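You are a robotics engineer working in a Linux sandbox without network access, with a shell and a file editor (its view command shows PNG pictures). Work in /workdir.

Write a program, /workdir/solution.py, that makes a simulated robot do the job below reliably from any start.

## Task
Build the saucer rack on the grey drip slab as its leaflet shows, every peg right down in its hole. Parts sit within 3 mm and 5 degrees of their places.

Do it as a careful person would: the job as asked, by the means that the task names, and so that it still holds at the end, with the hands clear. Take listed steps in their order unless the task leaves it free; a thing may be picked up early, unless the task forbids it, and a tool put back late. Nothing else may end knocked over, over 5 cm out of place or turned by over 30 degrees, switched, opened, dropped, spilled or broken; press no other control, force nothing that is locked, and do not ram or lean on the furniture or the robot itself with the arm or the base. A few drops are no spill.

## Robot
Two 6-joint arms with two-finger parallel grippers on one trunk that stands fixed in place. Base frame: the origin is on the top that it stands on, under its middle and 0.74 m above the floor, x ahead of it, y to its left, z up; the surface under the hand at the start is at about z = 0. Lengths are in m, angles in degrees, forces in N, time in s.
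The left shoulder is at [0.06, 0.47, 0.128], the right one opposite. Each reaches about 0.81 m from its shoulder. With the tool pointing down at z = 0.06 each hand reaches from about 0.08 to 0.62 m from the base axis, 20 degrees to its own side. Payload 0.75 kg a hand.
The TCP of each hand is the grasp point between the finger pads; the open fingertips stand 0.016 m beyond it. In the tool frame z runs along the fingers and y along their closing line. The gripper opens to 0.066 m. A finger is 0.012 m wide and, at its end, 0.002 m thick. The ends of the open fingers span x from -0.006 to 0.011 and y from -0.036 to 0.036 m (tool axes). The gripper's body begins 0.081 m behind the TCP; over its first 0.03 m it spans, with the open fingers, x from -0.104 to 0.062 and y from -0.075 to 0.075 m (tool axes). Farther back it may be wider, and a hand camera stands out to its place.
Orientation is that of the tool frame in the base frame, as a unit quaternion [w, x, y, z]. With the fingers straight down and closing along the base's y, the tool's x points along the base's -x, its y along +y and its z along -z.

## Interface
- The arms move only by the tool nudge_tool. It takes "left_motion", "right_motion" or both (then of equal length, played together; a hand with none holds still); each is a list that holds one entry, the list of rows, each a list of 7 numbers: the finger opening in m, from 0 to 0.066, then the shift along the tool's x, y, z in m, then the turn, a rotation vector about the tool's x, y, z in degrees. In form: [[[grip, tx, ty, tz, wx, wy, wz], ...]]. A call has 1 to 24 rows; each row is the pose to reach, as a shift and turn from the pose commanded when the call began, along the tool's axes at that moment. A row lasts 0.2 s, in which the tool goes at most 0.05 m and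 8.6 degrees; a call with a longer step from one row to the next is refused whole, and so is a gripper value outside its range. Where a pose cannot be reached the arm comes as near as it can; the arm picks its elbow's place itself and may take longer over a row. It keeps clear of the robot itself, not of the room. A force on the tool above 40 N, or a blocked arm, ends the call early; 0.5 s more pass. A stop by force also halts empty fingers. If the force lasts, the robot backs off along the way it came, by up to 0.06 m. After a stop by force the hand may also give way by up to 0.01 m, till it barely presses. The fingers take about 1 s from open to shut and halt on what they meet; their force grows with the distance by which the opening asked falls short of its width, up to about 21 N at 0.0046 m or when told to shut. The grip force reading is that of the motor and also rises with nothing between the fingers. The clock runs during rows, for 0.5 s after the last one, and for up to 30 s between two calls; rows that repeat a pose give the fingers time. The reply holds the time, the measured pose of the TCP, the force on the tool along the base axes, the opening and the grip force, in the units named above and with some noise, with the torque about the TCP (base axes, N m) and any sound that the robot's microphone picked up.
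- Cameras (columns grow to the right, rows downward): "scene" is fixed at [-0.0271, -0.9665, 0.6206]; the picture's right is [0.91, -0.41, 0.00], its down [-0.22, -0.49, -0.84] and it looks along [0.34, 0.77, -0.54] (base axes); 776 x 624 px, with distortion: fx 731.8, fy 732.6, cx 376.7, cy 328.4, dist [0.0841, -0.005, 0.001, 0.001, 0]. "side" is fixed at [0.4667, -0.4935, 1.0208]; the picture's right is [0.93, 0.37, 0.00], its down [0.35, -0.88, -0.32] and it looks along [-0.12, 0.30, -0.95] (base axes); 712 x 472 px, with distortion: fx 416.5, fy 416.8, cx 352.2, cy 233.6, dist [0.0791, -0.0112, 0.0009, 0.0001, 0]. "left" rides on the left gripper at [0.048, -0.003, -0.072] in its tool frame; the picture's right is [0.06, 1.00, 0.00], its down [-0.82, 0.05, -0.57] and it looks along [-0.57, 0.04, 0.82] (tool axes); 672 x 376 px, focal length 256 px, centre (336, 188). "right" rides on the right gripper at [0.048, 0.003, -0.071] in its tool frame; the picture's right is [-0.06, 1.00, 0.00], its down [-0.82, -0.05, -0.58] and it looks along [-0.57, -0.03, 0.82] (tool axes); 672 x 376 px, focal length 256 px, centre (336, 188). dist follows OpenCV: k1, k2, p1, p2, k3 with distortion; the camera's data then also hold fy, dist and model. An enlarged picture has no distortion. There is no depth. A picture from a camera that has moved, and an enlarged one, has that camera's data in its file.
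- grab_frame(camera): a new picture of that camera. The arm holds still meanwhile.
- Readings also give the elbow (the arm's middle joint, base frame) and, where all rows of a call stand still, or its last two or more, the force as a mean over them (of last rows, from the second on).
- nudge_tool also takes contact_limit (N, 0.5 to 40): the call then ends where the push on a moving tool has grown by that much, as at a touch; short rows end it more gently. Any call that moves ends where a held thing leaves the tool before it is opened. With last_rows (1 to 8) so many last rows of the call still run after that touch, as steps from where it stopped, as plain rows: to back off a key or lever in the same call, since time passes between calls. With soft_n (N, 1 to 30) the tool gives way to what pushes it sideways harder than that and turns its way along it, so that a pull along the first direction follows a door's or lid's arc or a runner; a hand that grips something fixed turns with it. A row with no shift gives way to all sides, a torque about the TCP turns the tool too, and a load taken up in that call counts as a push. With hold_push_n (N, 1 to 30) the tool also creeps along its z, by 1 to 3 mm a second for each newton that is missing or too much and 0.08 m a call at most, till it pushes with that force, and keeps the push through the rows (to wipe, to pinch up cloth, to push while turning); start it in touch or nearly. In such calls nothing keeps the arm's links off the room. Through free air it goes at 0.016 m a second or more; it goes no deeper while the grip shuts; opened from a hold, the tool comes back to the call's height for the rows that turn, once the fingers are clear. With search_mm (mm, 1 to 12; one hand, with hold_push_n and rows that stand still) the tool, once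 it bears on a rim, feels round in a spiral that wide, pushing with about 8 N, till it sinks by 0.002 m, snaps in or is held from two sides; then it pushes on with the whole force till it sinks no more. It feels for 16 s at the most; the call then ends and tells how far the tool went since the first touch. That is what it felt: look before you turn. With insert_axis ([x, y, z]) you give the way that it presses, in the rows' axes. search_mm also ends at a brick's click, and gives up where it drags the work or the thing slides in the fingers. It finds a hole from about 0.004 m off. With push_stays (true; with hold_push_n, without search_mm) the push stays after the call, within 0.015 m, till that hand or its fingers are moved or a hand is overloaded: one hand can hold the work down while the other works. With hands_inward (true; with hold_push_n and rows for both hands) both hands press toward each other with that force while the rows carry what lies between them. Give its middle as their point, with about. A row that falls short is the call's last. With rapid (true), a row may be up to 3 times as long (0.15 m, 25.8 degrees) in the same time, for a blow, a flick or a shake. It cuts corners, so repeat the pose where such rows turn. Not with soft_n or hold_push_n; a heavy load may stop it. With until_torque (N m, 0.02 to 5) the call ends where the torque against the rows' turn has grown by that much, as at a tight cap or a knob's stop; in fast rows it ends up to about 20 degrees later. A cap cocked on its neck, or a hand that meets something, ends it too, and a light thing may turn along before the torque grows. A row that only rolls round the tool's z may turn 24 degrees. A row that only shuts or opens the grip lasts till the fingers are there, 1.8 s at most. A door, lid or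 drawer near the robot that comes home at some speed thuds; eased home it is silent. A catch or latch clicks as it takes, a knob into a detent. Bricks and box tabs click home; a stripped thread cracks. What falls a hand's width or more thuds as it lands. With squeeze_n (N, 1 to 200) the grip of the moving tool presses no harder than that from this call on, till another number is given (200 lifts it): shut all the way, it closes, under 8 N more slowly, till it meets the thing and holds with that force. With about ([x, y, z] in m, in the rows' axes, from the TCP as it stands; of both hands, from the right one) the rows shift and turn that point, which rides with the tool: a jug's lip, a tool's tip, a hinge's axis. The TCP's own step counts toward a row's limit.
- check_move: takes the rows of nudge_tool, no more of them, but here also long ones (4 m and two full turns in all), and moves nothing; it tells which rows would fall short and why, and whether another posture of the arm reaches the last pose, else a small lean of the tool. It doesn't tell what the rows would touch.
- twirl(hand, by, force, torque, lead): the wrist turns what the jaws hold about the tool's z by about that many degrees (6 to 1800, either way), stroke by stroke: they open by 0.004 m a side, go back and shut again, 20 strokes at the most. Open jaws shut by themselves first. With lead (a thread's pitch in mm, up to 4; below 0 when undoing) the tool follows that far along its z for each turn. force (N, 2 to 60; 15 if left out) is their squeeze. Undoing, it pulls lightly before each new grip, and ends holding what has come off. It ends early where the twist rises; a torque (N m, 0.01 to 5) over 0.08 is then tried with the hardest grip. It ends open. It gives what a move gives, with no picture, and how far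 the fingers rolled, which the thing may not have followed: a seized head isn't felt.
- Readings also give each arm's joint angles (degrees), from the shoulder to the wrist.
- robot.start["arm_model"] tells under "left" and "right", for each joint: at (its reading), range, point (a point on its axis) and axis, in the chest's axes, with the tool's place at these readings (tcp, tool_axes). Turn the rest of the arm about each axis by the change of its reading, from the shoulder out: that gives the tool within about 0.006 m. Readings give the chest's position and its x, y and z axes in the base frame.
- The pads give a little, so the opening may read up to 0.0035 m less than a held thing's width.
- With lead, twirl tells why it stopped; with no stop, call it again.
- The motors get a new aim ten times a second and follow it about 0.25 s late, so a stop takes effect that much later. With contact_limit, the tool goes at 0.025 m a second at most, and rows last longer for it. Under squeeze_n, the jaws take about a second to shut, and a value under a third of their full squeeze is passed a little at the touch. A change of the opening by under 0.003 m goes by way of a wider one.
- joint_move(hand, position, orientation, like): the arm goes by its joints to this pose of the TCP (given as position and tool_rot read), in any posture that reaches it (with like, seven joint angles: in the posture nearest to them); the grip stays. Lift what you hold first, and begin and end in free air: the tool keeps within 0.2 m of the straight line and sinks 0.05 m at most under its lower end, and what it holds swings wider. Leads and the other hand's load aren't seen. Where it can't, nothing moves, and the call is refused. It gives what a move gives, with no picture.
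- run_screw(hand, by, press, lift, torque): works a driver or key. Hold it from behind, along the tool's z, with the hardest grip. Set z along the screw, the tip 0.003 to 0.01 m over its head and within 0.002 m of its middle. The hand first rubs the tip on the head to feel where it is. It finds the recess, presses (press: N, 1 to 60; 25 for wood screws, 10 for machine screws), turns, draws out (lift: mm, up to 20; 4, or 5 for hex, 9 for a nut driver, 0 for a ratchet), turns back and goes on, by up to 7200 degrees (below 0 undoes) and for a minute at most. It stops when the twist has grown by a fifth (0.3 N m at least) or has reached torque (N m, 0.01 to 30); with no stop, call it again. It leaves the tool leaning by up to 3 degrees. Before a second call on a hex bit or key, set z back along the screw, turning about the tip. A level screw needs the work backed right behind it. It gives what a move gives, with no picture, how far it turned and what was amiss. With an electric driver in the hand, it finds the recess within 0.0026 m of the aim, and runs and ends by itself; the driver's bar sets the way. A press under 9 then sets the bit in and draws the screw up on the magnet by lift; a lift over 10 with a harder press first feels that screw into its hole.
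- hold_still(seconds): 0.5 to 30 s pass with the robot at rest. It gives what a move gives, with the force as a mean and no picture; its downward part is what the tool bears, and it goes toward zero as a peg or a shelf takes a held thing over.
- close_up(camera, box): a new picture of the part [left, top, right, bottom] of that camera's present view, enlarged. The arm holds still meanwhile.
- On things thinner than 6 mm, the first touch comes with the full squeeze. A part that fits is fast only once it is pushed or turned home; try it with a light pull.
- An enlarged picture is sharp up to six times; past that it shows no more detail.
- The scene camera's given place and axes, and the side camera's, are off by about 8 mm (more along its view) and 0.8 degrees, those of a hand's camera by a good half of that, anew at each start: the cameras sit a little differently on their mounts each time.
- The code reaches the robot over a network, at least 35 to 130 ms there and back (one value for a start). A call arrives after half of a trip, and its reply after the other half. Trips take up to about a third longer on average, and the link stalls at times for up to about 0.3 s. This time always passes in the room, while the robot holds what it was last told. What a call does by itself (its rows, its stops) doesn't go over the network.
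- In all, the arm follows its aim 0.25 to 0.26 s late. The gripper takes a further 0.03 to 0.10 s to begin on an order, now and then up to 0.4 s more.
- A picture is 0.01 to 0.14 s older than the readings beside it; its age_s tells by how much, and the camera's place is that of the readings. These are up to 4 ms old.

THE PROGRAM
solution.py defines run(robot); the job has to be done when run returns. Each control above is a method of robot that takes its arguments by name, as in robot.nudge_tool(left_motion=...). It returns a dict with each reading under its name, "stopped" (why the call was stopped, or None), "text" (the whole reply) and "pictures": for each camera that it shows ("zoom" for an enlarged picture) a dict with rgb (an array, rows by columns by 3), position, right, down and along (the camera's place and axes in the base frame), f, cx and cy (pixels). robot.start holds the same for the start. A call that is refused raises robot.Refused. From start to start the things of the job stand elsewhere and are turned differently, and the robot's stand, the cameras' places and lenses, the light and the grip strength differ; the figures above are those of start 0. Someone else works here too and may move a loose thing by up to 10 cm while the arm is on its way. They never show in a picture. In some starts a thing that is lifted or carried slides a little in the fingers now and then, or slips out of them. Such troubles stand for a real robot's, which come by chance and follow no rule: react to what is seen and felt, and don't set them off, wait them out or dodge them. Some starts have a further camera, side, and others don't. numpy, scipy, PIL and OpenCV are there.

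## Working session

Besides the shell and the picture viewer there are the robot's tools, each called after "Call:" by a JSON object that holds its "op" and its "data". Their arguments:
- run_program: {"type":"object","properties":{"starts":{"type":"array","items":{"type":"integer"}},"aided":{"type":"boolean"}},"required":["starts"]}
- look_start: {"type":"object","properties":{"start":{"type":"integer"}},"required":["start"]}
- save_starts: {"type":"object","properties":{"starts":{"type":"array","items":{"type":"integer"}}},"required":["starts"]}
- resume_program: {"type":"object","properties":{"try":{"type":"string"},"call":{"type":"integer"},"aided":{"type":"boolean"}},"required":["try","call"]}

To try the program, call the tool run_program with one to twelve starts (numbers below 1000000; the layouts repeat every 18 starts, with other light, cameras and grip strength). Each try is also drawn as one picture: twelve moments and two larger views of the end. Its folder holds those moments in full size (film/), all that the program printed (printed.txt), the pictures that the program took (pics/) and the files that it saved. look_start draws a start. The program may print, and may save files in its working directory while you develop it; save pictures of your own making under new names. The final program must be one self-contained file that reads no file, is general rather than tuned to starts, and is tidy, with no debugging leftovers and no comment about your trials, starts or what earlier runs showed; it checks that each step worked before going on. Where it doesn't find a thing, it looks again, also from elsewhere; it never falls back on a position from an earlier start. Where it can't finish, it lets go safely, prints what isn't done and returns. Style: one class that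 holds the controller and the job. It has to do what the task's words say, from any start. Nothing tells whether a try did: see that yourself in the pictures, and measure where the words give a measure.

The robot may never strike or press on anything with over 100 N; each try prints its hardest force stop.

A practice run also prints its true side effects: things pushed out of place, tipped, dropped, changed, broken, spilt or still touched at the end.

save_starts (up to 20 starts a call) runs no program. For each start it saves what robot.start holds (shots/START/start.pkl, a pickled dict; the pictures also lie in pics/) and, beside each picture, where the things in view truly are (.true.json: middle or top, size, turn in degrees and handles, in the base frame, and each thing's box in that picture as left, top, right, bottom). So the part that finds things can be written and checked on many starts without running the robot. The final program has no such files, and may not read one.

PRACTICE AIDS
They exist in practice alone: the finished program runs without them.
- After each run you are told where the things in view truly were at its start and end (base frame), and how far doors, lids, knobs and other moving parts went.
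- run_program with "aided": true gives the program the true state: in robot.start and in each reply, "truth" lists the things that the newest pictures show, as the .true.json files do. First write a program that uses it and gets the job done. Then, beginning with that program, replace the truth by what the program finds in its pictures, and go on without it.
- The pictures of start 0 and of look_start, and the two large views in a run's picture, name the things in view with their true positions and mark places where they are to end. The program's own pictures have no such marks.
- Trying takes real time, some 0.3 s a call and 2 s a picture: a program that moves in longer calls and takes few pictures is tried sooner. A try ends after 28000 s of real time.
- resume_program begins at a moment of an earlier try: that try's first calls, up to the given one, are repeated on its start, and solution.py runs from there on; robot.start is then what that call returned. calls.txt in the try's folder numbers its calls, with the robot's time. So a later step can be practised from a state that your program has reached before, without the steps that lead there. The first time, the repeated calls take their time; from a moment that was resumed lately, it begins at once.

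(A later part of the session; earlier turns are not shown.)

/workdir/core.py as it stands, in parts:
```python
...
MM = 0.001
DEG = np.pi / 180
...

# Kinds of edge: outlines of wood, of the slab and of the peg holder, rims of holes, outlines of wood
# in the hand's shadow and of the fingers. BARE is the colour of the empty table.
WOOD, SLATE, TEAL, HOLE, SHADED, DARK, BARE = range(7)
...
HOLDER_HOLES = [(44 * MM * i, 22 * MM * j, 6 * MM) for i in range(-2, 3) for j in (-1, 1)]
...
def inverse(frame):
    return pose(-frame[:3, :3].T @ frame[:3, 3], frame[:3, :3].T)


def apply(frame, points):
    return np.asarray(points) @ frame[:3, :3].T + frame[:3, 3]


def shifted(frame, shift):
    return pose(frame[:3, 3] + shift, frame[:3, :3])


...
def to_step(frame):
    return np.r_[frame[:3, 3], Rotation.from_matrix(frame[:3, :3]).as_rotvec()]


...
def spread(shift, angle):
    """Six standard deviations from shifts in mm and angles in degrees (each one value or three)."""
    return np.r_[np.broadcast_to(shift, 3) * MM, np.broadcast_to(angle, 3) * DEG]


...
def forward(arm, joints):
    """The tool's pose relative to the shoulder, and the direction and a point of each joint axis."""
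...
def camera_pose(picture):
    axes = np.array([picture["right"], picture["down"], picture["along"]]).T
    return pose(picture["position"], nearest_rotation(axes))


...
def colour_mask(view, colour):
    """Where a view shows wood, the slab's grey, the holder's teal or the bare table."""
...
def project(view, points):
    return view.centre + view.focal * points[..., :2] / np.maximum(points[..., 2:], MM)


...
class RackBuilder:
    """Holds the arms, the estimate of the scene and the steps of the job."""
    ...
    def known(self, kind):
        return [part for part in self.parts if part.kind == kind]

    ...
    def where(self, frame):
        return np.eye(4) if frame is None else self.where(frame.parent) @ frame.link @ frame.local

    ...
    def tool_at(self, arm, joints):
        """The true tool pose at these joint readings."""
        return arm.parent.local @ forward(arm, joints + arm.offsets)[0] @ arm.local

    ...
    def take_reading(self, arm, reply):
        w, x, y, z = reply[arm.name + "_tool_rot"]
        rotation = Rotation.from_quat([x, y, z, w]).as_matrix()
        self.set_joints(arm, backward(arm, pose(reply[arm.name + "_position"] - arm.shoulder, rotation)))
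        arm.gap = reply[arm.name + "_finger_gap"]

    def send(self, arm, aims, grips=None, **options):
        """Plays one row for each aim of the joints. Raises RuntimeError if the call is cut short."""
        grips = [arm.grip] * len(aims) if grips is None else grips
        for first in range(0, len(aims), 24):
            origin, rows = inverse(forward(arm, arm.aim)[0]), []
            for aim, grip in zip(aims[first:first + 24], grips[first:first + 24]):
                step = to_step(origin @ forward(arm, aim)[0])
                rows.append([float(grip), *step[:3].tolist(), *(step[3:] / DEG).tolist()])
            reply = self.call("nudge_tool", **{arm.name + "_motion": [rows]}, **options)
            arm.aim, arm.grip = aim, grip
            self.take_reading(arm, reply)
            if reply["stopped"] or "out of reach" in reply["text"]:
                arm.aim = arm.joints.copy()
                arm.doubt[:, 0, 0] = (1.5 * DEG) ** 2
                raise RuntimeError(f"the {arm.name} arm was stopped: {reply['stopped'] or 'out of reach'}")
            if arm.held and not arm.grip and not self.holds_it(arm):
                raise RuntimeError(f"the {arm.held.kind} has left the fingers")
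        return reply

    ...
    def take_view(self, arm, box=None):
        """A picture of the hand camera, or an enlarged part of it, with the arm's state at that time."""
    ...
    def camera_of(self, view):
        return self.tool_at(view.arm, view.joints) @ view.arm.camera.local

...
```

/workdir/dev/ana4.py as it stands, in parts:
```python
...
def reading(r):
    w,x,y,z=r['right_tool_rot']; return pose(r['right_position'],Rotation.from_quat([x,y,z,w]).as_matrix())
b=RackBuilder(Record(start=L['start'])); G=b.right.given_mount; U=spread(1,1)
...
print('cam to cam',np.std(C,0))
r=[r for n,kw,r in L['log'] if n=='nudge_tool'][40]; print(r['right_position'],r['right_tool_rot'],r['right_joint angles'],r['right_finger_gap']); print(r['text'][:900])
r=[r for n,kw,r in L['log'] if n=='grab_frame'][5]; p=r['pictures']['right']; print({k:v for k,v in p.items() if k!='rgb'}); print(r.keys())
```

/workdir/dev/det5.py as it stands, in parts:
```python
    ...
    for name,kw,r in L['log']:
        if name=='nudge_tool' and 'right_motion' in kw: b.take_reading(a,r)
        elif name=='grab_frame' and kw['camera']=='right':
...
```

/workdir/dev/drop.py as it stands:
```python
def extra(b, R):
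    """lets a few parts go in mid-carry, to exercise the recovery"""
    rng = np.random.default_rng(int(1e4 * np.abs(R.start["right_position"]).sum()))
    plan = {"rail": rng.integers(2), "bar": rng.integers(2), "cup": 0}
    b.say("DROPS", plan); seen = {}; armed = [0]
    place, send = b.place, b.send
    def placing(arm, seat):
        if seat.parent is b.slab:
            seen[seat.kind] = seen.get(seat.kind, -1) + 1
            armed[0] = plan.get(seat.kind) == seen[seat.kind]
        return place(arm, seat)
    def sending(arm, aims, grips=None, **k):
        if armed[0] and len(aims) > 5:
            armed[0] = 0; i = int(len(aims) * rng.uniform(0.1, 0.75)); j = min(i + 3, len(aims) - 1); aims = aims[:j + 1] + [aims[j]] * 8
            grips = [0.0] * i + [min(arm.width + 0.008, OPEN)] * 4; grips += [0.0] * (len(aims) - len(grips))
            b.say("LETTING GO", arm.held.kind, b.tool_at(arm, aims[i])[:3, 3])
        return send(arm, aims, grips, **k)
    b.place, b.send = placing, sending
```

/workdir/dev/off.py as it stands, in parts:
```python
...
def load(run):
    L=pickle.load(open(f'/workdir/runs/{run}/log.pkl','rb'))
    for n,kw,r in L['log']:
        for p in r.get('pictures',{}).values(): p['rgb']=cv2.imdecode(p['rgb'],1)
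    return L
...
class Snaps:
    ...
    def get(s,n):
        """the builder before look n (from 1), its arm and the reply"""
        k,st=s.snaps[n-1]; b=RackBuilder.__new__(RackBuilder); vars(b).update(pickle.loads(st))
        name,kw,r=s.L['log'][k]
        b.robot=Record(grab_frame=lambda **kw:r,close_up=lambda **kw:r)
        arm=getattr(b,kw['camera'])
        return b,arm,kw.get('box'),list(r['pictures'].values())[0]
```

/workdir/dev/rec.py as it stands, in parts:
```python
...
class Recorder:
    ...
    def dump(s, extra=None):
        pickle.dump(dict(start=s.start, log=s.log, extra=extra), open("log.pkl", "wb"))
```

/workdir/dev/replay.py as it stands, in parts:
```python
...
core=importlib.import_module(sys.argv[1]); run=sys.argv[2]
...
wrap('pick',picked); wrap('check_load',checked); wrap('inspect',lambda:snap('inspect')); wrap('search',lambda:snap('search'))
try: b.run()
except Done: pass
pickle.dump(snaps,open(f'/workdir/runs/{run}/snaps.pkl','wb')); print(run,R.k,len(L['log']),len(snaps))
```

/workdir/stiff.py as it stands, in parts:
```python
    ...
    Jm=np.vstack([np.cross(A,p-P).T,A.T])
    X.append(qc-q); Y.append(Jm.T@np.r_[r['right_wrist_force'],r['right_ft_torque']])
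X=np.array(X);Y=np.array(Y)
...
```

View /tmp/m.png

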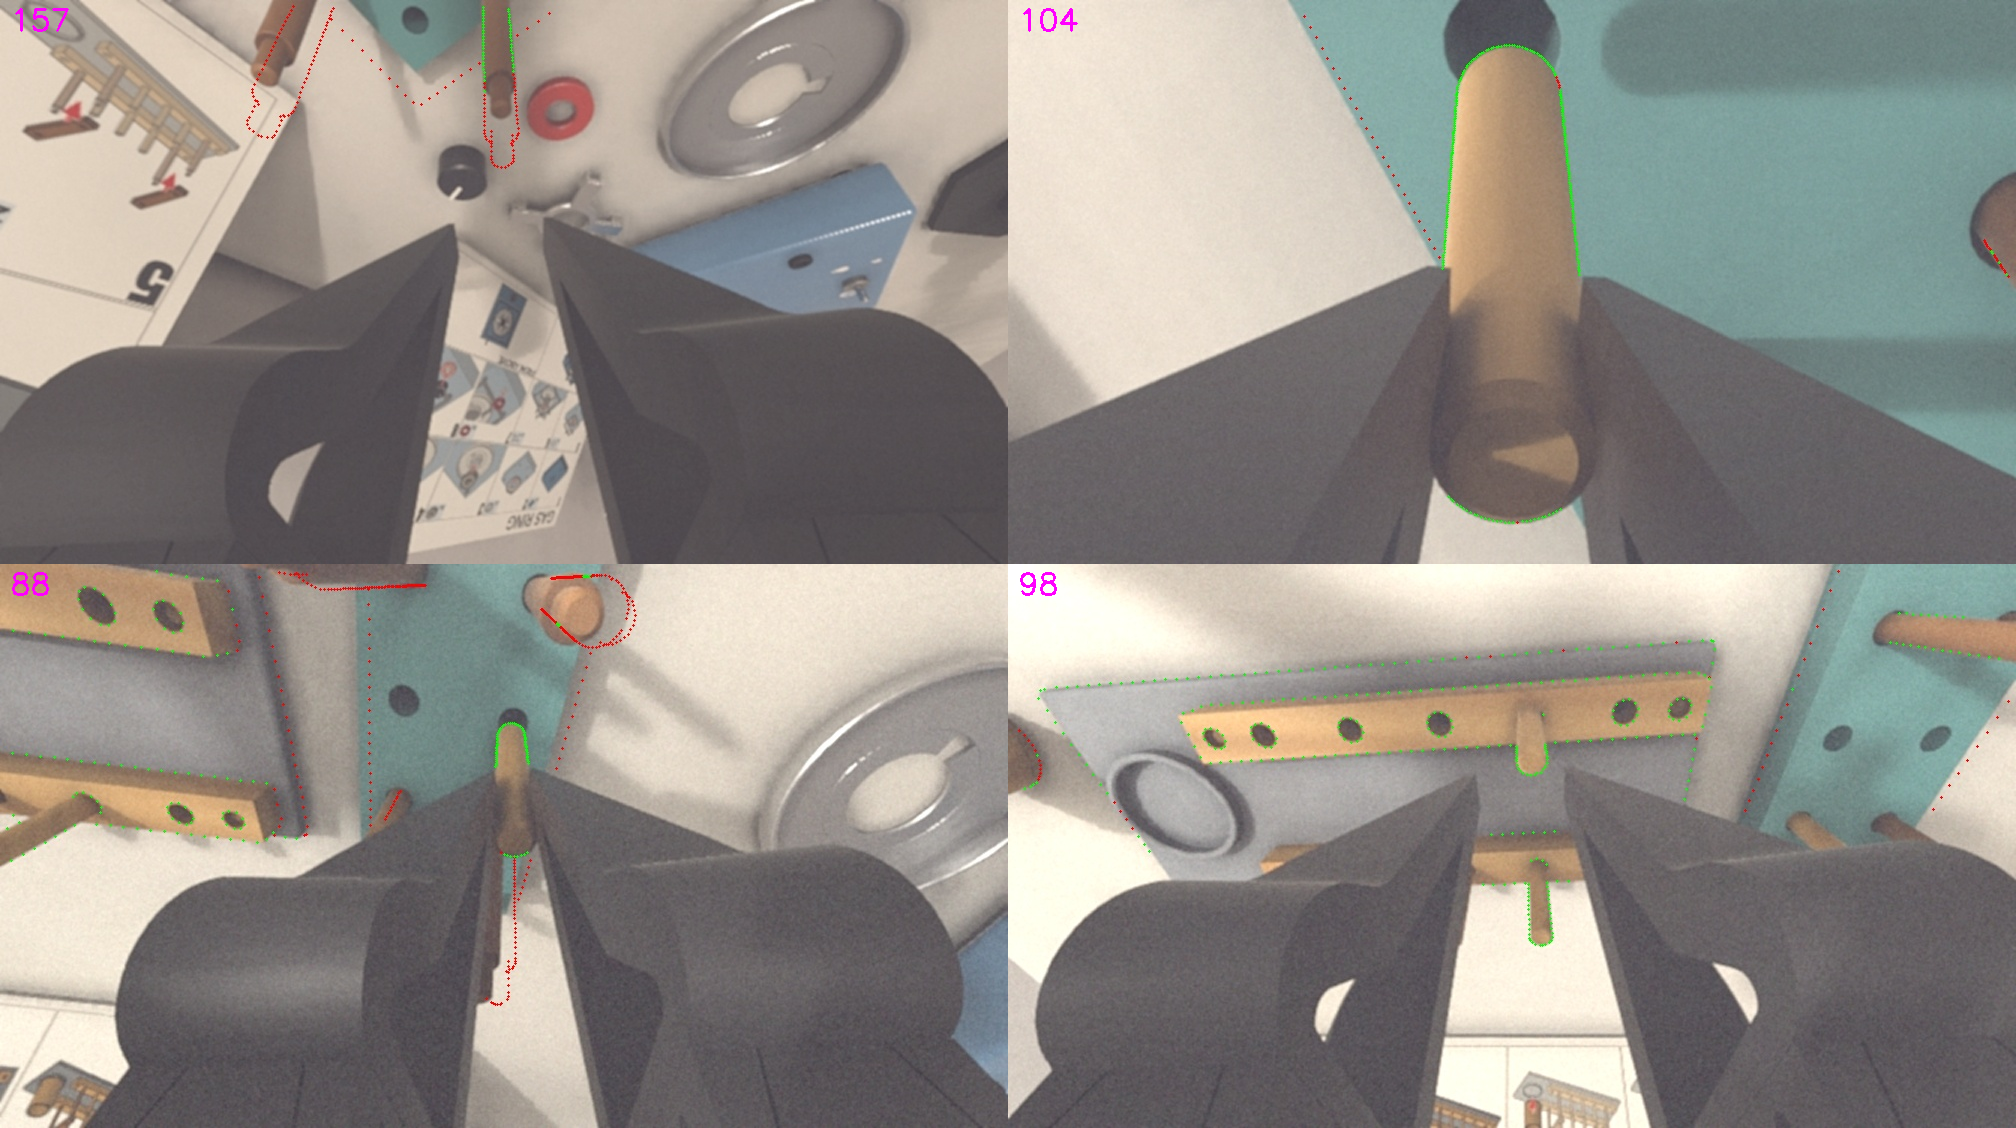

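```bash
cd /workdir; cat > dev/q1.py <<'E'
from off import *
L=pickle.load(open('/workdir/runs/018_start166/log.pkl','rb'))['log']
for k in range(393,399):
    n,kw,r=L[k]
    print(k+1,n,r.get('time_s'),r.get('right_position'),r.get('right_tool_rot'),r.get('right_joint angles'),r.get('right_wrist_force'),r.get('right_ft_torque'),r.get('stopped'))
    if n=='nudge_tool': print('   rows',len(kw['right_motion'][0]) if 'right_motion' in kw else kw.keys(), r['text'][:300].replace('\n',' '))
    for c,p in r['pictures'].items(): print('   pic',{k:v for k,v in p.items() if k!='rgb'})
E
cd dev; python3 q1.py; grep -n "look8[3-9]\|look9[0-2]" ../runs/018_start177/trace.txt | cut -c1-260; sed -n '/look83/,/look88/p' ../runs/018_start177/trace.txt | cut -c1-200
```

```text
394 grab_frame None None None None None None None
   pic {'position': array([ 0.26, -0.25,  0.2 ]), 'right': array([ 0.06,  1.  , -0.06]), 'down': array([0.61, 0.01, 0.79]), 'along': array([ 0.79, -0.09, -0.61]), 'f': 256.5, 'cx': 336.0, 'cy': 188.0, 'age_s': 0.047}
395 nudge_tool 592.9 [0.382, 0.0841, 0.1521] [0.178, -0.476, 0.858, 0.071] [61.0, 54.7, 0.0, 18.9, -3.8, 84.7, 2.5] [0.5, 1.2, 1.3] [0.0, 0.0, -0.06] None
   rows 17 time_s: 592.9 left_position: [0.3024, 0.3957, 0.268] left_tool_rot: [0.025, 0.041, 0.999, 0.005] left_wrist_force: [0.2, 0.2, 0.2] left_ft_torque: [0.01, 0.0, -0.02] left_finger_gap: 0.0226 left_finger_force: 0.0 left_joint angles: [18.2, -21.3, 0.0, 103.9, -1.4, 94.7, 13.3] left_elbow: [0.009, 0.48
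396 grab_frame None None None None None None None
   pic {'position': array([0.34, 0.03, 0.2 ]), 'right': array([-0.81,  0.58, -0.02]), 'down': array([0.3 , 0.45, 0.84]), 'along': array([ 0.5 ,  0.68, -0.54]), 'f': 256.5, 'cx': 336.0, 'cy': 188.0, 'age_s': 0.039}
397 hold_still 594.7 [0.3815, 0.0837, 0.1496] [0.175, -0.477, 0.858, 0.07] [61.0, 54.7, 0.0, 19.3, -3.7, 84.7, 2.5] [1.1, 1.0, 1.3] [-0.04, 0.04, -0.07] None
398 hold_still 596.3 [0.3813, 0.0837, 0.1493] [0.174, -0.477, 0.859, 0.069] [61.0, 54.8, 0.0, 19.3, -3.7, 84.7, 2.5] [1.0, 1.6, 1.3] [-0.05, 0.02, -0.06] None
399 nudge_tool 598.6 [0.3833, 0.0834, 0.1807] [0.21, -0.476, 0.849, 0.085] [61.0, 48.6, 0.0, 26.2, -4.3, 79.4, 2.2] [3.2, 3.9, -0.4] [-0.02, 0.04, 0.02] None
   rows 9 time_s: 598.6 left_position: [0.3024, 0.3957, 0.268] left_tool_rot: [0.025, 0.041, 0.999, 0.005] left_wrist_force: [0.0, -0.4, 0.2] left_ft_torque: [0.02, -0.01, -0.01] left_finger_gap: 0.0226 left_finger_force: 0.1 left_joint angles: [18.2, -21.3, 0.0, 103.9, -1.4, 94.7, 13.3] left_elbow: [0.009, 0
353: 397.8 c229      look83  HELD 1.00/9 d[0.0 0.0 -0.0 -0.0 -0.0 0.0] sd[0.6 0.2 0.5 0.2 0.6 0.7]; bar#11 0.44/34 d[0.2 0.1 -0.0]
355: 397.8 c230      look84 zoom HELD 1.00/34 d[-0.0 0.0 0.1 -0.0 0.0 -0.0] sd[0.6 0.2 0.5 0.2 0.6 0.7]; slab#5 0.37/57 d[0.0 -0.0 -0.0]
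360: 404.2 c234      look85  slab#5 0.46/65 d[0.0 0.2 -0.0]
366: 408.7 c236      look86  slab#5 0.04/23 d[-0.5 0.3 -0.7]; tall peg#13 0.23/61 d[0.0 -0.5 -1.0]; tall peg#15 0.16/69 d[-0.0 -0.4 -0.6]
368: 411.1 c238      look87  slab#5 0.04/24 d[0.1 -0.2 0.3]; tall peg#13 0.21/95 d[0.1 0.2 0.3]; tall peg#14 0.45/118 d[0.1 0.2 0.4]
378: 427.9 c248      look88  HELD 0.98/64 d[0.6 0.3 0.3 0.3 -0.5 0.0] sd[0.3 0.2 0.6 0.2 0.3 0.7]; slab#5 0.08/25 d[-0.5 0.4 -0.6]; holder#7 0.00/41 d[-0.0 -0.5 -0.2]; tall peg#13 0.00/47 d[-0.0 -0.5 -0.2]; tall peg#14 0.07/196 d[-0.0 -0.4 -0.1]; tall peg#15 0
380: 427.9 c249      look89 zoom HELD 1.00/224 d[-0.2 0.1 0.5 0.1 -0.0 -0.0] sd[0.2 0.1 0.5 0.1 0.2 0.7]; holder#7 0.00/30 d[0.0 -0.0 0.0]; short peg#17 0.00/52 d[0.0 -0.0 0.0]
383: 432.1 c251      look90  HELD 1.00/64 d[0.1 -0.2 -0.1 -0.1 -0.1 0.0] sd[0.2 0.2 0.5 0.1 0.2 0.7]; holder#7 0.00/32 d[-1.0 0.4 -0.4]; tall peg#13 0.88/33 d[-1.7 0.6 -0.5]; short peg#17 0.81/27 d[-1.8 1.0 -0.4]
385: 432.1 c252      look91 zoom HELD 1.00/223 d[-0.0 0.0 0.0 0.0 0.0 0.0] sd[0.2 0.1 0.4 0.1 0.1 0.7]
387: 435.4 c254      look92  HELD 1.00/28 d[-0.1 -0.1 -0.1 -0.0 0.0 0.0] sd[0.4 0.2 0.5 0.1 0.4 0.7]; holder#7 0.03/30 d[-0.1 0.1 -0.2]; bar#11 0.39/38 d[-0.4 -0.2 -0.4]; tall peg#16 0.00/17 d[-0.1 0.2 -0.3]
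 397.8 c229      look83  HELD 1.00/9 d[0.0 0.0 -0.0 -0.0 -0.0 0.0] sd[0.6 0.2 0.5 0.2 0.6 0.7]; bar#11 0.44/34 d[0.2 0.1 -0.0]
 397.8 c229       slip gain 0.0 [-0.0 -0.0 -0.0 0.0 0.0 0.0] 
 397.8 c230      look84 zoom HELD 1.00/34 d[-0.0 0.0 0.1 -0.0 0.0 -0.0] sd[0.6 0.2 0.5 0.2 0.6 0.7]; slab#5 0.37/57 d[0.0 -0.0 -0.0]
 397.8 c230    insert True [-0.2 -0.3] feet [-0.7 -0.3 -0.6]
 400.5 c231      PUSH z78 err [1.0 1.2 1.0] [0.3 -0.0 -0.0] F [1.6 0.6 -0.2] gap 8.5
 402.1 c232      grip 0.022 gap 21.4 0.0
 404.2 c233      go z124 err [-1.8 -0.5 -1.3] [0.2 0.2 0.3] F [0.4 -0.4 -3.0] gap 21.4
 404.2 c234      look85  slab#5 0.46/65 d[0.0 0.2 -0.0]
 404.2 c234    plan right short peg#17 slab#5 0.58
 404.2 c234    plan right short peg#18 slab#5 0.44
 404.2 c234    plan right short peg#21 slab#5 0.81
 404.2 c234  PICK right short peg#18 [253.0 68.8 5.9] pitch 0 [0.0 0.0 56.0] yaw -165 cost 0.4 real 498
 408.7 c235      travel right [254.9 69.1 117.9] err [-1.6 2.3 -2.4] gap 21.4
 408.7 c236      look86  slab#5 0.04/23 d[-0.5 0.3 -0.7]; tall peg#13 0.23/61 d[0.0 -0.5 -1.0]; tall peg#15 0.16/69 d[-0.0 -0.4 -0.6]
 411.1 c237      go z103 err [2.7 -1.3 -6.2] [-1.2 0.2 -0.2] F [2.6 7.0 -0.7] gap 21.4
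 411.1 c238      look87  slab#5 0.04/24 d[0.1 -0.2 0.3]; tall peg#13 0.21/95 d[0.1 0.2 0.3]; tall peg#14 0.45/118 d[0.1 0.2 0.4]
 413.5 c239      go z73 err [1.6 -0.2 -1.4] [-0.3 0.3 -0.1] F [3.7 11.1 0.9] gap 21.4
 415.1 c240      go z73 err [1.7 -1.1 -1.5] [0.1 -0.1 -0.1] F [3.2 9.5 0.2] gap 21.4
 416.8 c241      go z73 err [0.6 0.3 2.1] [0.1 -0.1 -0.0] F [-3.2 -8.3 -1.6] gap 21.4
 418.4 c242      go z73 err [-0.3 -1.4 -6.1] [-0.7 0.3 0.1] F [-0.9 -3.8 0.7] gap 21.4
 420.3 c243      go z73 err [1.4 3.4 8.1] [1.0 -0.4 0.0] F [2.6 8.7 0.0] gap 21.4
 422.4 c244      go z73 err [0.3 0.5 1.8] [0.4 -0.1 -0.0] F [3.0 10.0 0.3] gap 21.4
 424.0 c245      go z73 err [-0.3 -1.8 -1.2] [-0.5 0.2 -0.0] F [0.0 1.1 0.4] gap 21.4
 425.7 c246      grip 0.0 gap 8.5 32.5
 427.9 c247      go z107 err [-0.7 -1.6 -2.9] [-0.5 0.3 0.1] F [-0.9 -3.4 -0.5] gap 8.5
 427.9 c248      look88  HELD 0.98/64 d[0.6 0.3 0.3 0.3 -0.5 0.0] sd[0.3 0.2 0.6 0.2 0.3 0.7]; slab#5 0.08/25 d[-0.5 0.4 -0.6]; holder#7 0.00/41 d[-0.0 -0.5 -0.2]; tall peg#13 0.00/47 d[-0.0 -0.5 -0.2
```

```bash
cd /workdir; cat > dev/q2.py <<'E'
from off import *
for run,rng in (('018_start166',range(380,470)),('018_start177',range(225,300))):
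    L=pickle.load(open(f'/workdir/runs/{run}/log.pkl','rb'))['log']; last=None
    for k in rng:
        n,kw,r=L[k]; t=r.get('truth'); t=t['things'] if isinstance(t,dict) else t or []
        h=[(tuple(x['centre']),x.get('turn',x.get('yaw'))) for x in t if x['name']=='peg holder']
        if h and h!=last: print(run,k+1,n,h); last=h
    if run.endswith('177'):
        for k in range(234,248):
            n,kw,r=L[k]
            if n=='nudge_tool': print(k+1,r['time_s'],r['right_position'],r['right_joint angles'],r['right_wrist_force'],len(kw['right_motion'][0]),r['text'][-160:].replace('\n',' ') if 'reach' in r['text'] else '')
L=pickle.load(open(f'/workdir/runs/018_start166/log.pkl','rb'))['log']
t=L[395][2]['truth']; print([(x['name'],x['centre'],x.get('box')) for x in (t['things'] if isinstance(t,dict) else t)])
E
cd dev; python3 q2.py; grep -n -A7 "PICK right tall peg#2[56]" ../runs/018_start166/trace.txt | cut -c1-200
```

```text
018_start166 395 nudge_tool [((0.33, 0.068, 0.011), -91.0)]
018_start177 235 nudge_tool [((0.263, 0.042, 0.011), -94.0)]
018_start177 246 nudge_tool [((0.263, 0.039, 0.011), -94.0)]
018_start177 247 nudge_tool [((0.263, 0.038, 0.011), -94.0)]
235 408.7 [0.2572, 0.0815, 0.1161] [71.6, 55.2, 0.0, 22.4, -3.8, 98.9, 60.0] [-1.6, -8.2, -1.3] 15 
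237 411.1 [0.2622, 0.0786, 0.0962] [70.9, 54.7, 0.0, 27.2, -3.4, 95.7, 59.9] [2.6, 7.0, -0.7] 6 
239 413.5 [0.261, 0.0794, 0.0716] [70.9, 52.3, 0.0, 36.4, -3.0, 88.1, 59.9] [3.7, 11.1, 0.9] 6 
240 415.1 [0.2611, 0.0786, 0.0717] [71.0, 51.3, 0.0, 38.5, -3.3, 86.5, 59.9] [3.2, 9.5, 0.2] 5 
241 416.8 [0.2599, 0.0799, 0.0753] [71.1, 51.6, 0.0, 37.1, -3.3, 87.5, 60.0] [-3.2, -8.3, -1.6] 5 
242 418.4 [0.259, 0.0782, 0.0669] [71.2, 52.0, 0.0, 38.0, -3.1, 87.1, 60.0] [-0.9, -3.8, 0.7] 5 
243 420.3 [0.2606, 0.083, 0.0815] [71.2, 51.7, 0.0, 35.9, -3.3, 87.8, 60.0] [2.6, 8.7, 0.0] 6 
244 422.4 [0.2596, 0.0801, 0.0751] [71.2, 51.4, 0.0, 37.6, -3.3, 87.1, 60.0] [3.0, 10.0, 0.3] 7 
245 424.0 [0.259, 0.0778, 0.0719] [71.2, 51.6, 0.0, 37.8, -3.3, 87.5, 60.0] [0.0, 1.1, 0.4] 5 
246 425.7 [0.2585, 0.077, 0.0722] [71.2, 51.6, 0.0, 37.8, -3.3, 87.9, 60.0] [0.9, 2.2, -0.3] 4 
247 427.9 [0.2578, 0.0752, 0.1042] [71.2, 52.7, 0.0, 29.4, -3.2, 95.6, 60.0] [-0.9, -3.4, -0.5] 8 
[('peg rail', [0.321, -0.165, 0.021], None), ('peg rail', [0.242, -0.165, 0.021], None), ('tall peg', [0.374, 0.09, 0.062], None), ('tall peg', [0.418, 0.045, 0.062], None), ('short peg', [0.32, -0.164, 0.047], None), ('short peg', [0.321, -0.204, 0.047], None), ('short peg', [0.321, -0.124, 0.047], None), ('short peg', [0.242, -0.164, 0.047], None), ('short peg', [0.242, -0.124, 0.047], None), ('short peg', [0.242, -0.205, 0.047], None), ('tall peg', [0.32, -0.245, 0.068], None), ('tall peg', [0.32, -0.084, 0.068], None), ('handle bar', [0.31, -0.433, 0.006], None), ('handle bar', [0.414, -0.345, 0.006], None), ('teaspoon holder', [0.154, -0.114, 0.04], None), ('peg holder', [0.33, 0.068, 0.011], None)]
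645: 641.2 c422  PICK right tall peg#25 [419.1 51.8 6.0] pitch 18 [0.0 0.0 60.0] yaw 60 cost 1.5 real 831
646- 656.3 c423      grip 0.022 gap 22.0 0.0
647- 661.4 c424      travel right [418.2 50.5 159.1] err [0.1 3.2 -0.1] gap 22.0
648- 661.4 c425      look169  
649- 663.4 c426      go z144 err [-1.7 0.4 -10.7] [2.3 -1.4 0.1] F [0.4 1.1 -1.7] gap 22.0
650- 663.4 c427      look170  
651- 666.1 c428      go z77 err [1.4 2.5 9.9] [1.2 -0.7 -0.1] F [0.6 1.8 1.5] gap 22.0
652- 668.1 c429      go z77 err [0.5 0.7 1.1] [0.0 -0.2 -0.1] F [-2.6 -2.9 0.6] gap 22.0
--
785: 808.1 c506  PICK right tall peg#26 [374.7 95.1 5.9] pitch 25 [0.0 0.0 60.0] yaw 90 cost 1.9 real 1024
786- 823.8 c507      grip 0.022 gap 22.6 0.1
787- 831.4 c509      travel right [374.7 92.5 158.7] err [3.3 1.4 4.7] gap 22.6
788- 831.4 c510      look204  
789- 833.4 c511      go z144 err [-0.9 -2.0 -0.2] [1.5 -1.0 0.1] F [-3.2 -5.5 -1.1] gap 22.6
790- 833.4 c512      look205  
791- 836.2 c513      go z77 err [0.7 -0.5 -1.4] [-0.2 -0.1 -0.0] F [-1.3 -0.8 0.6] gap 22.6
792- 837.8 c514      grip 0.0 gap 8.5 33.4
```

```bash
cd /workdir/dev; export OMP_NUM_THREADS=1; python3 replay.py core017 018_start166 397 2>&1 | tail -1; cat > q3.py <<'E'
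from off import *
L=pickle.load(open('/workdir/runs/018_start166/log.pkl','rb'))['log']
tag,k,st=[s for s in pickle.load(open('/workdir/runs/018_start166/snaps.pkl','rb')) if s[0]=='pick'][-1]
b=RackBuilder.__new__(RackBuilder); vars(b).update(pickle.loads(st)); arm=b.right; print(k)
r=L[394][2]; b.take_reading(arm,r); print(arm.joints/DEG, r['right_joint angles'], forward(arm,arm.joints)[0][:3,3]+arm.shoulder, r['right_position'])
g=L[395][2]; g['pictures']['right']['rgb']=cv2.imdecode(g['pictures']['right']['rgb'],1)
P=g['pictures']['right']; nominal=shifted(forward(arm,arm.joints)[0],arm.shoulder)@arm.given_mount
print('given vs nominal',to_step(inverse(nominal)@camera_pose(P))/spread(1,1))
b.robot=Record(grab_frame=lambda **kw:g,Refused=KeyboardInterrupt); v=b.take_view(arm)
cam0=b.camera_of(v); best=[]
masks={c:cv2.GaussianBlur(np.float32(colour_mask(v,c)),(0,0),2) for c in (WOOD,TEAL)}
from scipy.optimize import least_squares
peg=[p for p in b.known('tall peg') if p.parent.kind=='holder']; H=b.known('holder')[0]
print([b.where(p)[:3,3] for p in peg])
# hand-read picture points (1.5x overlay coordinates)
obs=[(apply(b.where(peg[1]),[0,0,.112]),(501,104)),(apply(b.where(peg[0]),[0,0,.112]),(266,72))]
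cs=apply(b.where(H),[(x,y,.0218) for x in(-.106,.106) for y in(-.04,.04)]); px=project(v,apply(inverse(cam0),cs))*1.5; print(px)
obs.append((cs[np.linalg.norm(px-(418,104),axis=1).argmin()],(413,69)))
hs=apply(b.where(H),np.array(HOLDER_HOLES)+(0,0,.016)); px=project(v,apply(inverse(cam0),hs))*1.5; obs.append((hs[np.linalg.norm(px-(420,55),axis=1).argmin()],(414,19)))
print([(project(v,apply(inverse(cam0),p))*1.5,q) for p,q in obs])
for j in range(6):
    def res(d):
        q=arm.joints.copy(); q[j]+=d[0]; cam=b.tool_at(arm,q)@arm.camera.local
        return np.concatenate([project(v,apply(inverse(cam),p))*1.5-o for p,o in obs])
    s=least_squares(res,[0.0]); print('joint',j,s.x/DEG,np.sqrt((s.fun**2).mean()))
s=least_squares(lambda d:np.concatenate([project(v,apply(inverse(shifted(cam0,d)),p))*1.5-o for p,o in obs]),np.zeros(3)); print('shift',s.x/MM,np.sqrt((s.fun**2).mean()))
rows=np.array(L[394][1]['right_motion'][0]); print(rows[-6:,1:]*[1e3,1e3,1e3,1,1,1]); print(L[393][2].get('time_s'),L[392][2]['time_s'])
E
python3 q3.py
```

```text
018_start166 397 630 24
394
[61.05 54.53 19.27 -3.87 84.43  2.64] [61.0, 54.7, 0.0, 18.9, -3.8, 84.7, 2.5] [0.38 0.08 0.15] [0.382, 0.0841, 0.1521]
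given vs nominal [ 0.42  0.65 -0.25  0.09  0.14  0.05]
[array([0.42, 0.05, 0.01]), array([0.38, 0.1 , 0.01])]
[[ 1301.15 -1424.21]
 [ 1011.33  -313.42]
 [  263.26   -53.03]
 [  418.98   106.93]]
[(array([505.07, 161.9 ]), (501, 104)), (array([263.65, 130.28]), (266, 72)), (array([418.98, 106.93]), (413, 69)), (array([419.4 ,  58.46]), (414, 19))]
joint 0 [0.02] 35.056113428000224
joint 1 [-2.08] 8.13689650026671
joint 2 [-2.45] 2.2912399588957464
joint 3 [-0.25] 34.962169440474916
joint 4 [-2.9] 11.825615112742497
joint 5 [-12.] 26.034696766851752
shift [ 2.46  6.07 17.07] 4.111252694053521
[[-74.   254.06 -21.05 -14.06  -2.75 -37.87]
 [-70.05 284.88 -16.81 -16.33  -3.89 -43.61]
 [-62.74 312.53 -11.58 -18.57  -5.18 -49.33]
 [-56.16 329.1   -7.64 -20.05  -6.13 -53.12]
 [-52.39 336.83  -5.55 -20.78  -6.64 -55.02]
 [-52.39 336.83  -5.55 -20.78  -6.64 -55.02]]
None 588.2
```

```bash
cd /workdir; grep -n -m3 -B6 hold_still runs/017_start166/calls.txt | head -12; python3 - <<'E'
import glob,json,os,numpy as np
for run in ('017_start166','018_start166'):
    fs=sorted(glob.glob(f'runs/{run}/pics/*_right.json'),key=lambda f:int(os.path.basename(f).split('_')[0]))
    for f in fs:
        d=json.load(open(f))
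        if np.linalg.norm(np.array(d['position'])-(0.34,0.03,0.2))<0.035: print(f,d['position'],d['along'],d.get('age_s'))
E
```

```text
244-244 351.8 s nudge_tool
245-245 353.4 s nudge_tool
246-246 355.3 s nudge_tool
247-247 355.4 s grab_frame
248-248 360.6 s nudge_tool
249-249 360.6 s grab_frame
250:250 362.4 s hold_still
251:251 363.9 s hold_still
--
649-649 1006.7 s nudge_tool
650-650 1009.0 s nudge_tool
651-651 1009.1 s grab_frame
runs/017_start166/pics/284_right.json [0.3133, 0.0287, 0.1831] [0.2838, 0.7129, -0.6412] 0.03
runs/017_start166/pics/530_right.json [0.3359, 0.0266, 0.1969] [0.5071, 0.6861, -0.5216] 0.049
runs/017_start166/pics/532_right.json [0.3362, 0.0267, 0.1881] [0.498, 0.6819, -0.5357] 0.03
runs/017_start166/pics/543_right.json [0.3358, 0.0275, 0.1672] [0.4911, 0.6738, -0.5521] 0.022
runs/018_start166/pics/440_right.json [0.3392, 0.0272, 0.201] [0.4987, 0.6753, -0.5433] 0.039
```

```bash
cd /workdir; python3 - <<'E'
import cv2,numpy as np
fs=['runs/017_start166/pics/281_right.png','runs/017_start166/pics/284_right.png','runs/017_start166/pics/530_right.png','runs/018_start166/pics/440_right.png']
ims=[cv2.resize(cv2.imread(f),None,fx=1.4,fy=1.4) for f in fs]
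for im,f in zip(ims,fs): cv2.putText(im,f[5:8]+' '+f[-13:-10],(10,30),0,1,(255,0,255),2)
cv2.imwrite('/tmp/m.png',np.vstack([np.hstack(ims[:2]),np.hstack(ims[2:])]))
E
```

```text
(no output)
```

View /tmp/m.png

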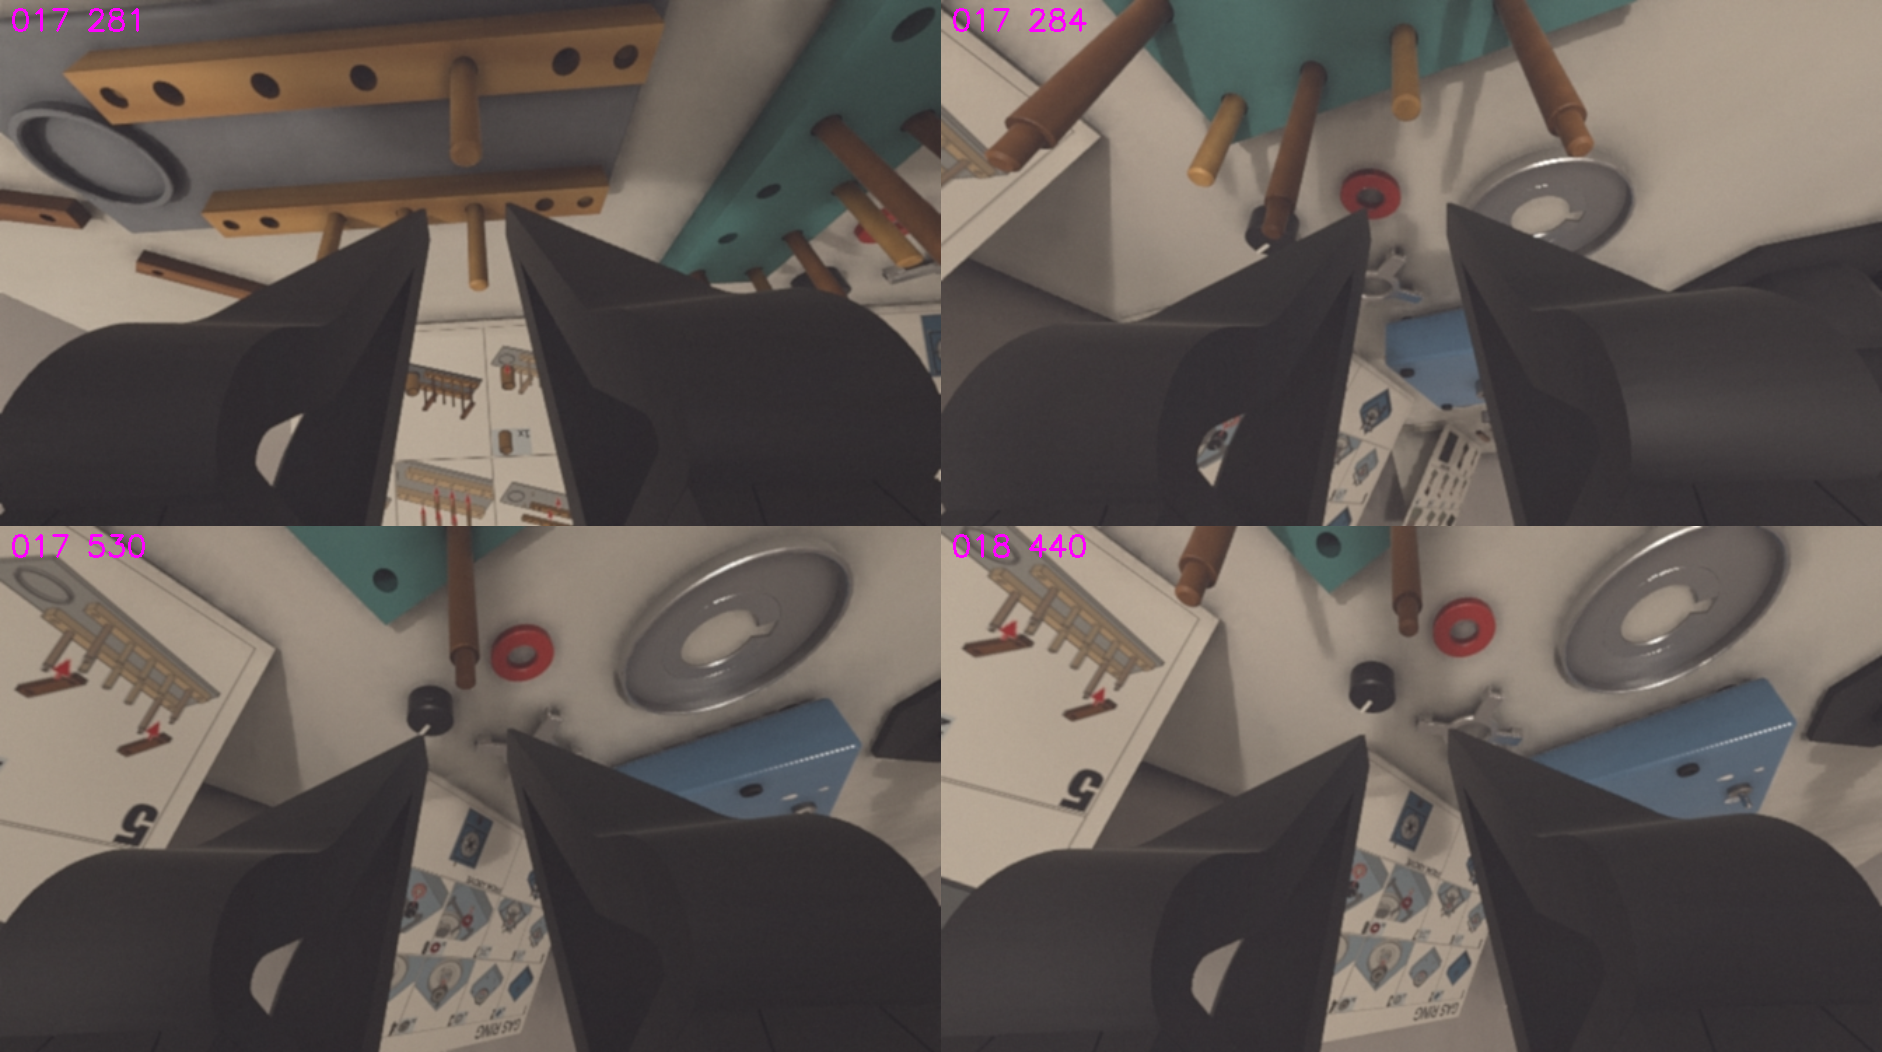

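```bash
cd /workdir/dev; export OMP_NUM_THREADS=1; cat > q4.py <<'E'
import re,glob,pickle,numpy as np
np.set_printoptions(precision=1,suppress=True,linewidth=200)
rows=[]
for d in sorted(glob.glob('/workdir/runs/01[68]_start*')):
    try: L=pickle.load(open(d+'/log.pkl','rb'))['log']
    except Exception: continue
    prev=[]
    for line in open(d+'/trace.txt'):
        m=re.match(r'\s*[\d.]+ c(\d+)\s+(go z\d+|travel right \[.*?\]) err \[(.*?)\]',line)
        if not m: continue
        n,kw,r=L[int(m[1])-1]
        if 'right_motion' not in kw: continue
        e=np.array(m[3].split(),float); el=r['right_joint angles'][3]
        rows.append((el,min(prev[-4:]+[99]),np.linalg.norm(e[:2]),abs(e[2]),m[2][0]=='g')); prev.append(el)
R=np.array(rows)
for lo,hi in ((0,24),(24,28),(28,32),(32,36),(36,42),(42,50),(50,70),(70,150)):
    for g in (0,1):
        s=R[(R[:,0]>=lo)&(R[:,0]<hi)&(R[:,4]==g)]
        if len(s): print(lo,hi,'go' if g else 'travel',len(s),'xy med/90/max',np.percentile(s[:,2],[50,90,100]),'z',np.percentile(s[:,3],[50,90,100]))
print('after a stretched move')
for lo,hi in ((0,24),(24,28),(28,32),(32,40),(40,100)):
    s=R[(R[:,0]>=34)&(R[:,0]<55)&(R[:,1]>=lo)&(R[:,1]<hi)&(R[:,4]==1)]
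    if len(s): print(lo,hi,len(s),np.percentile(s[:,2],[50,90,100]),np.percentile(s[:,3],[50,90,100]))
E
python3 q4.py
cat > q5.py <<'E'
import sys; sys.argv=['x','core017','018_start177','250']
src=open('replay.py').read().replace("try: b.run()","""f0=b.learn_friction
def lf(arm,way,sc):
    a=(arm.aim-arm.joints)/core.DEG; f0(arm,way,sc)
    if R.k>215: print(R.k,'elbow %.0f'%(arm.joints[2]/core.DEG),'way',way,'trail',a.round(2),'band',(arm.band/core.DEG).round(2),'sc %.2f'%(sc/core.DEG))
b.learn_friction=lf
try: b.run()""").replace("pickle.dump(snaps,open(f'/workdir/runs/{run}/snaps.pkl','wb'));","")
import numpy as np; np.set_printoptions(suppress=True,linewidth=200)
exec(src)
E
python3 q5.py
```

```text
0 24 travel 12 xy med/90/max [2.3 3.6 4.4] z [2.  4.5 6. ]
24 28 travel 16 xy med/90/max [1.8 2.8 4.8] z [2.9 5.9 8.7]
24 28 go 13 xy med/90/max [1.3 2.2 3. ] z [1.  3.2 6.2]
28 32 travel 19 xy med/90/max [1.6 3.5 7.8] z [ 4.3  6.6 13.7]
28 32 go 22 xy med/90/max [1.1 1.9 4.7] z [3.  7.9 9.8]
32 36 travel 15 xy med/90/max [1.5 2.7 2.8] z [1.5 2.2 5.5]
32 36 go 45 xy med/90/max [1.  1.7 3.7] z [ 4.5  9.7 13.4]
36 42 travel 27 xy med/90/max [1.7 3.  4.3] z [ 3.3  7.3 15.3]
36 42 go 155 xy med/90/max [1.1 2.1 3.5] z [ 2.2  6.1 10.3]
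42 50 travel 22 xy med/90/max [1.8 2.7 3.4] z [2.1 2.9 6.5]
42 50 go 210 xy med/90/max [1.  2.2 5.2] z [ 1.9  5.6 12.1]
50 70 travel 82 xy med/90/max [1.7 3.  4.3] z [2.8 5.3 7.2]
50 70 go 201 xy med/90/max [0.9 2.  3.4] z [1.6 4.2 8.3]
70 150 travel 467 xy med/90/max [1.8 3.5 7.7] z [ 1.4  3.9 10.1]
70 150 go 1584 xy med/90/max [0.9 2.  5.7] z [ 0.7  2.5 11.9]
after a stretched move
0 24 22 [1.5 2.8 3.5] [1.6 8.6 9.9]
24 28 61 [0.9 1.7 2.8] [ 1.9  6.1 13.4]
28 32 56 [1.1 2.  3.1] [1.6 5.5 8.4]
32 40 158 [1.1 2.1 3.7] [ 1.9  6.5 12.1]
40 100 188 [1.  2.2 5.2] [2.  5.3 8.3]Traceback (most recent call last):
  File "/workdir/dev/q5.py", line 9, in <module>
    exec(src)
    ~~~~^^^^^
  File "<string>", line 35
    print(run,R.k,len(L['log']),len(snaps))
IndentationError: unexpected indent
```

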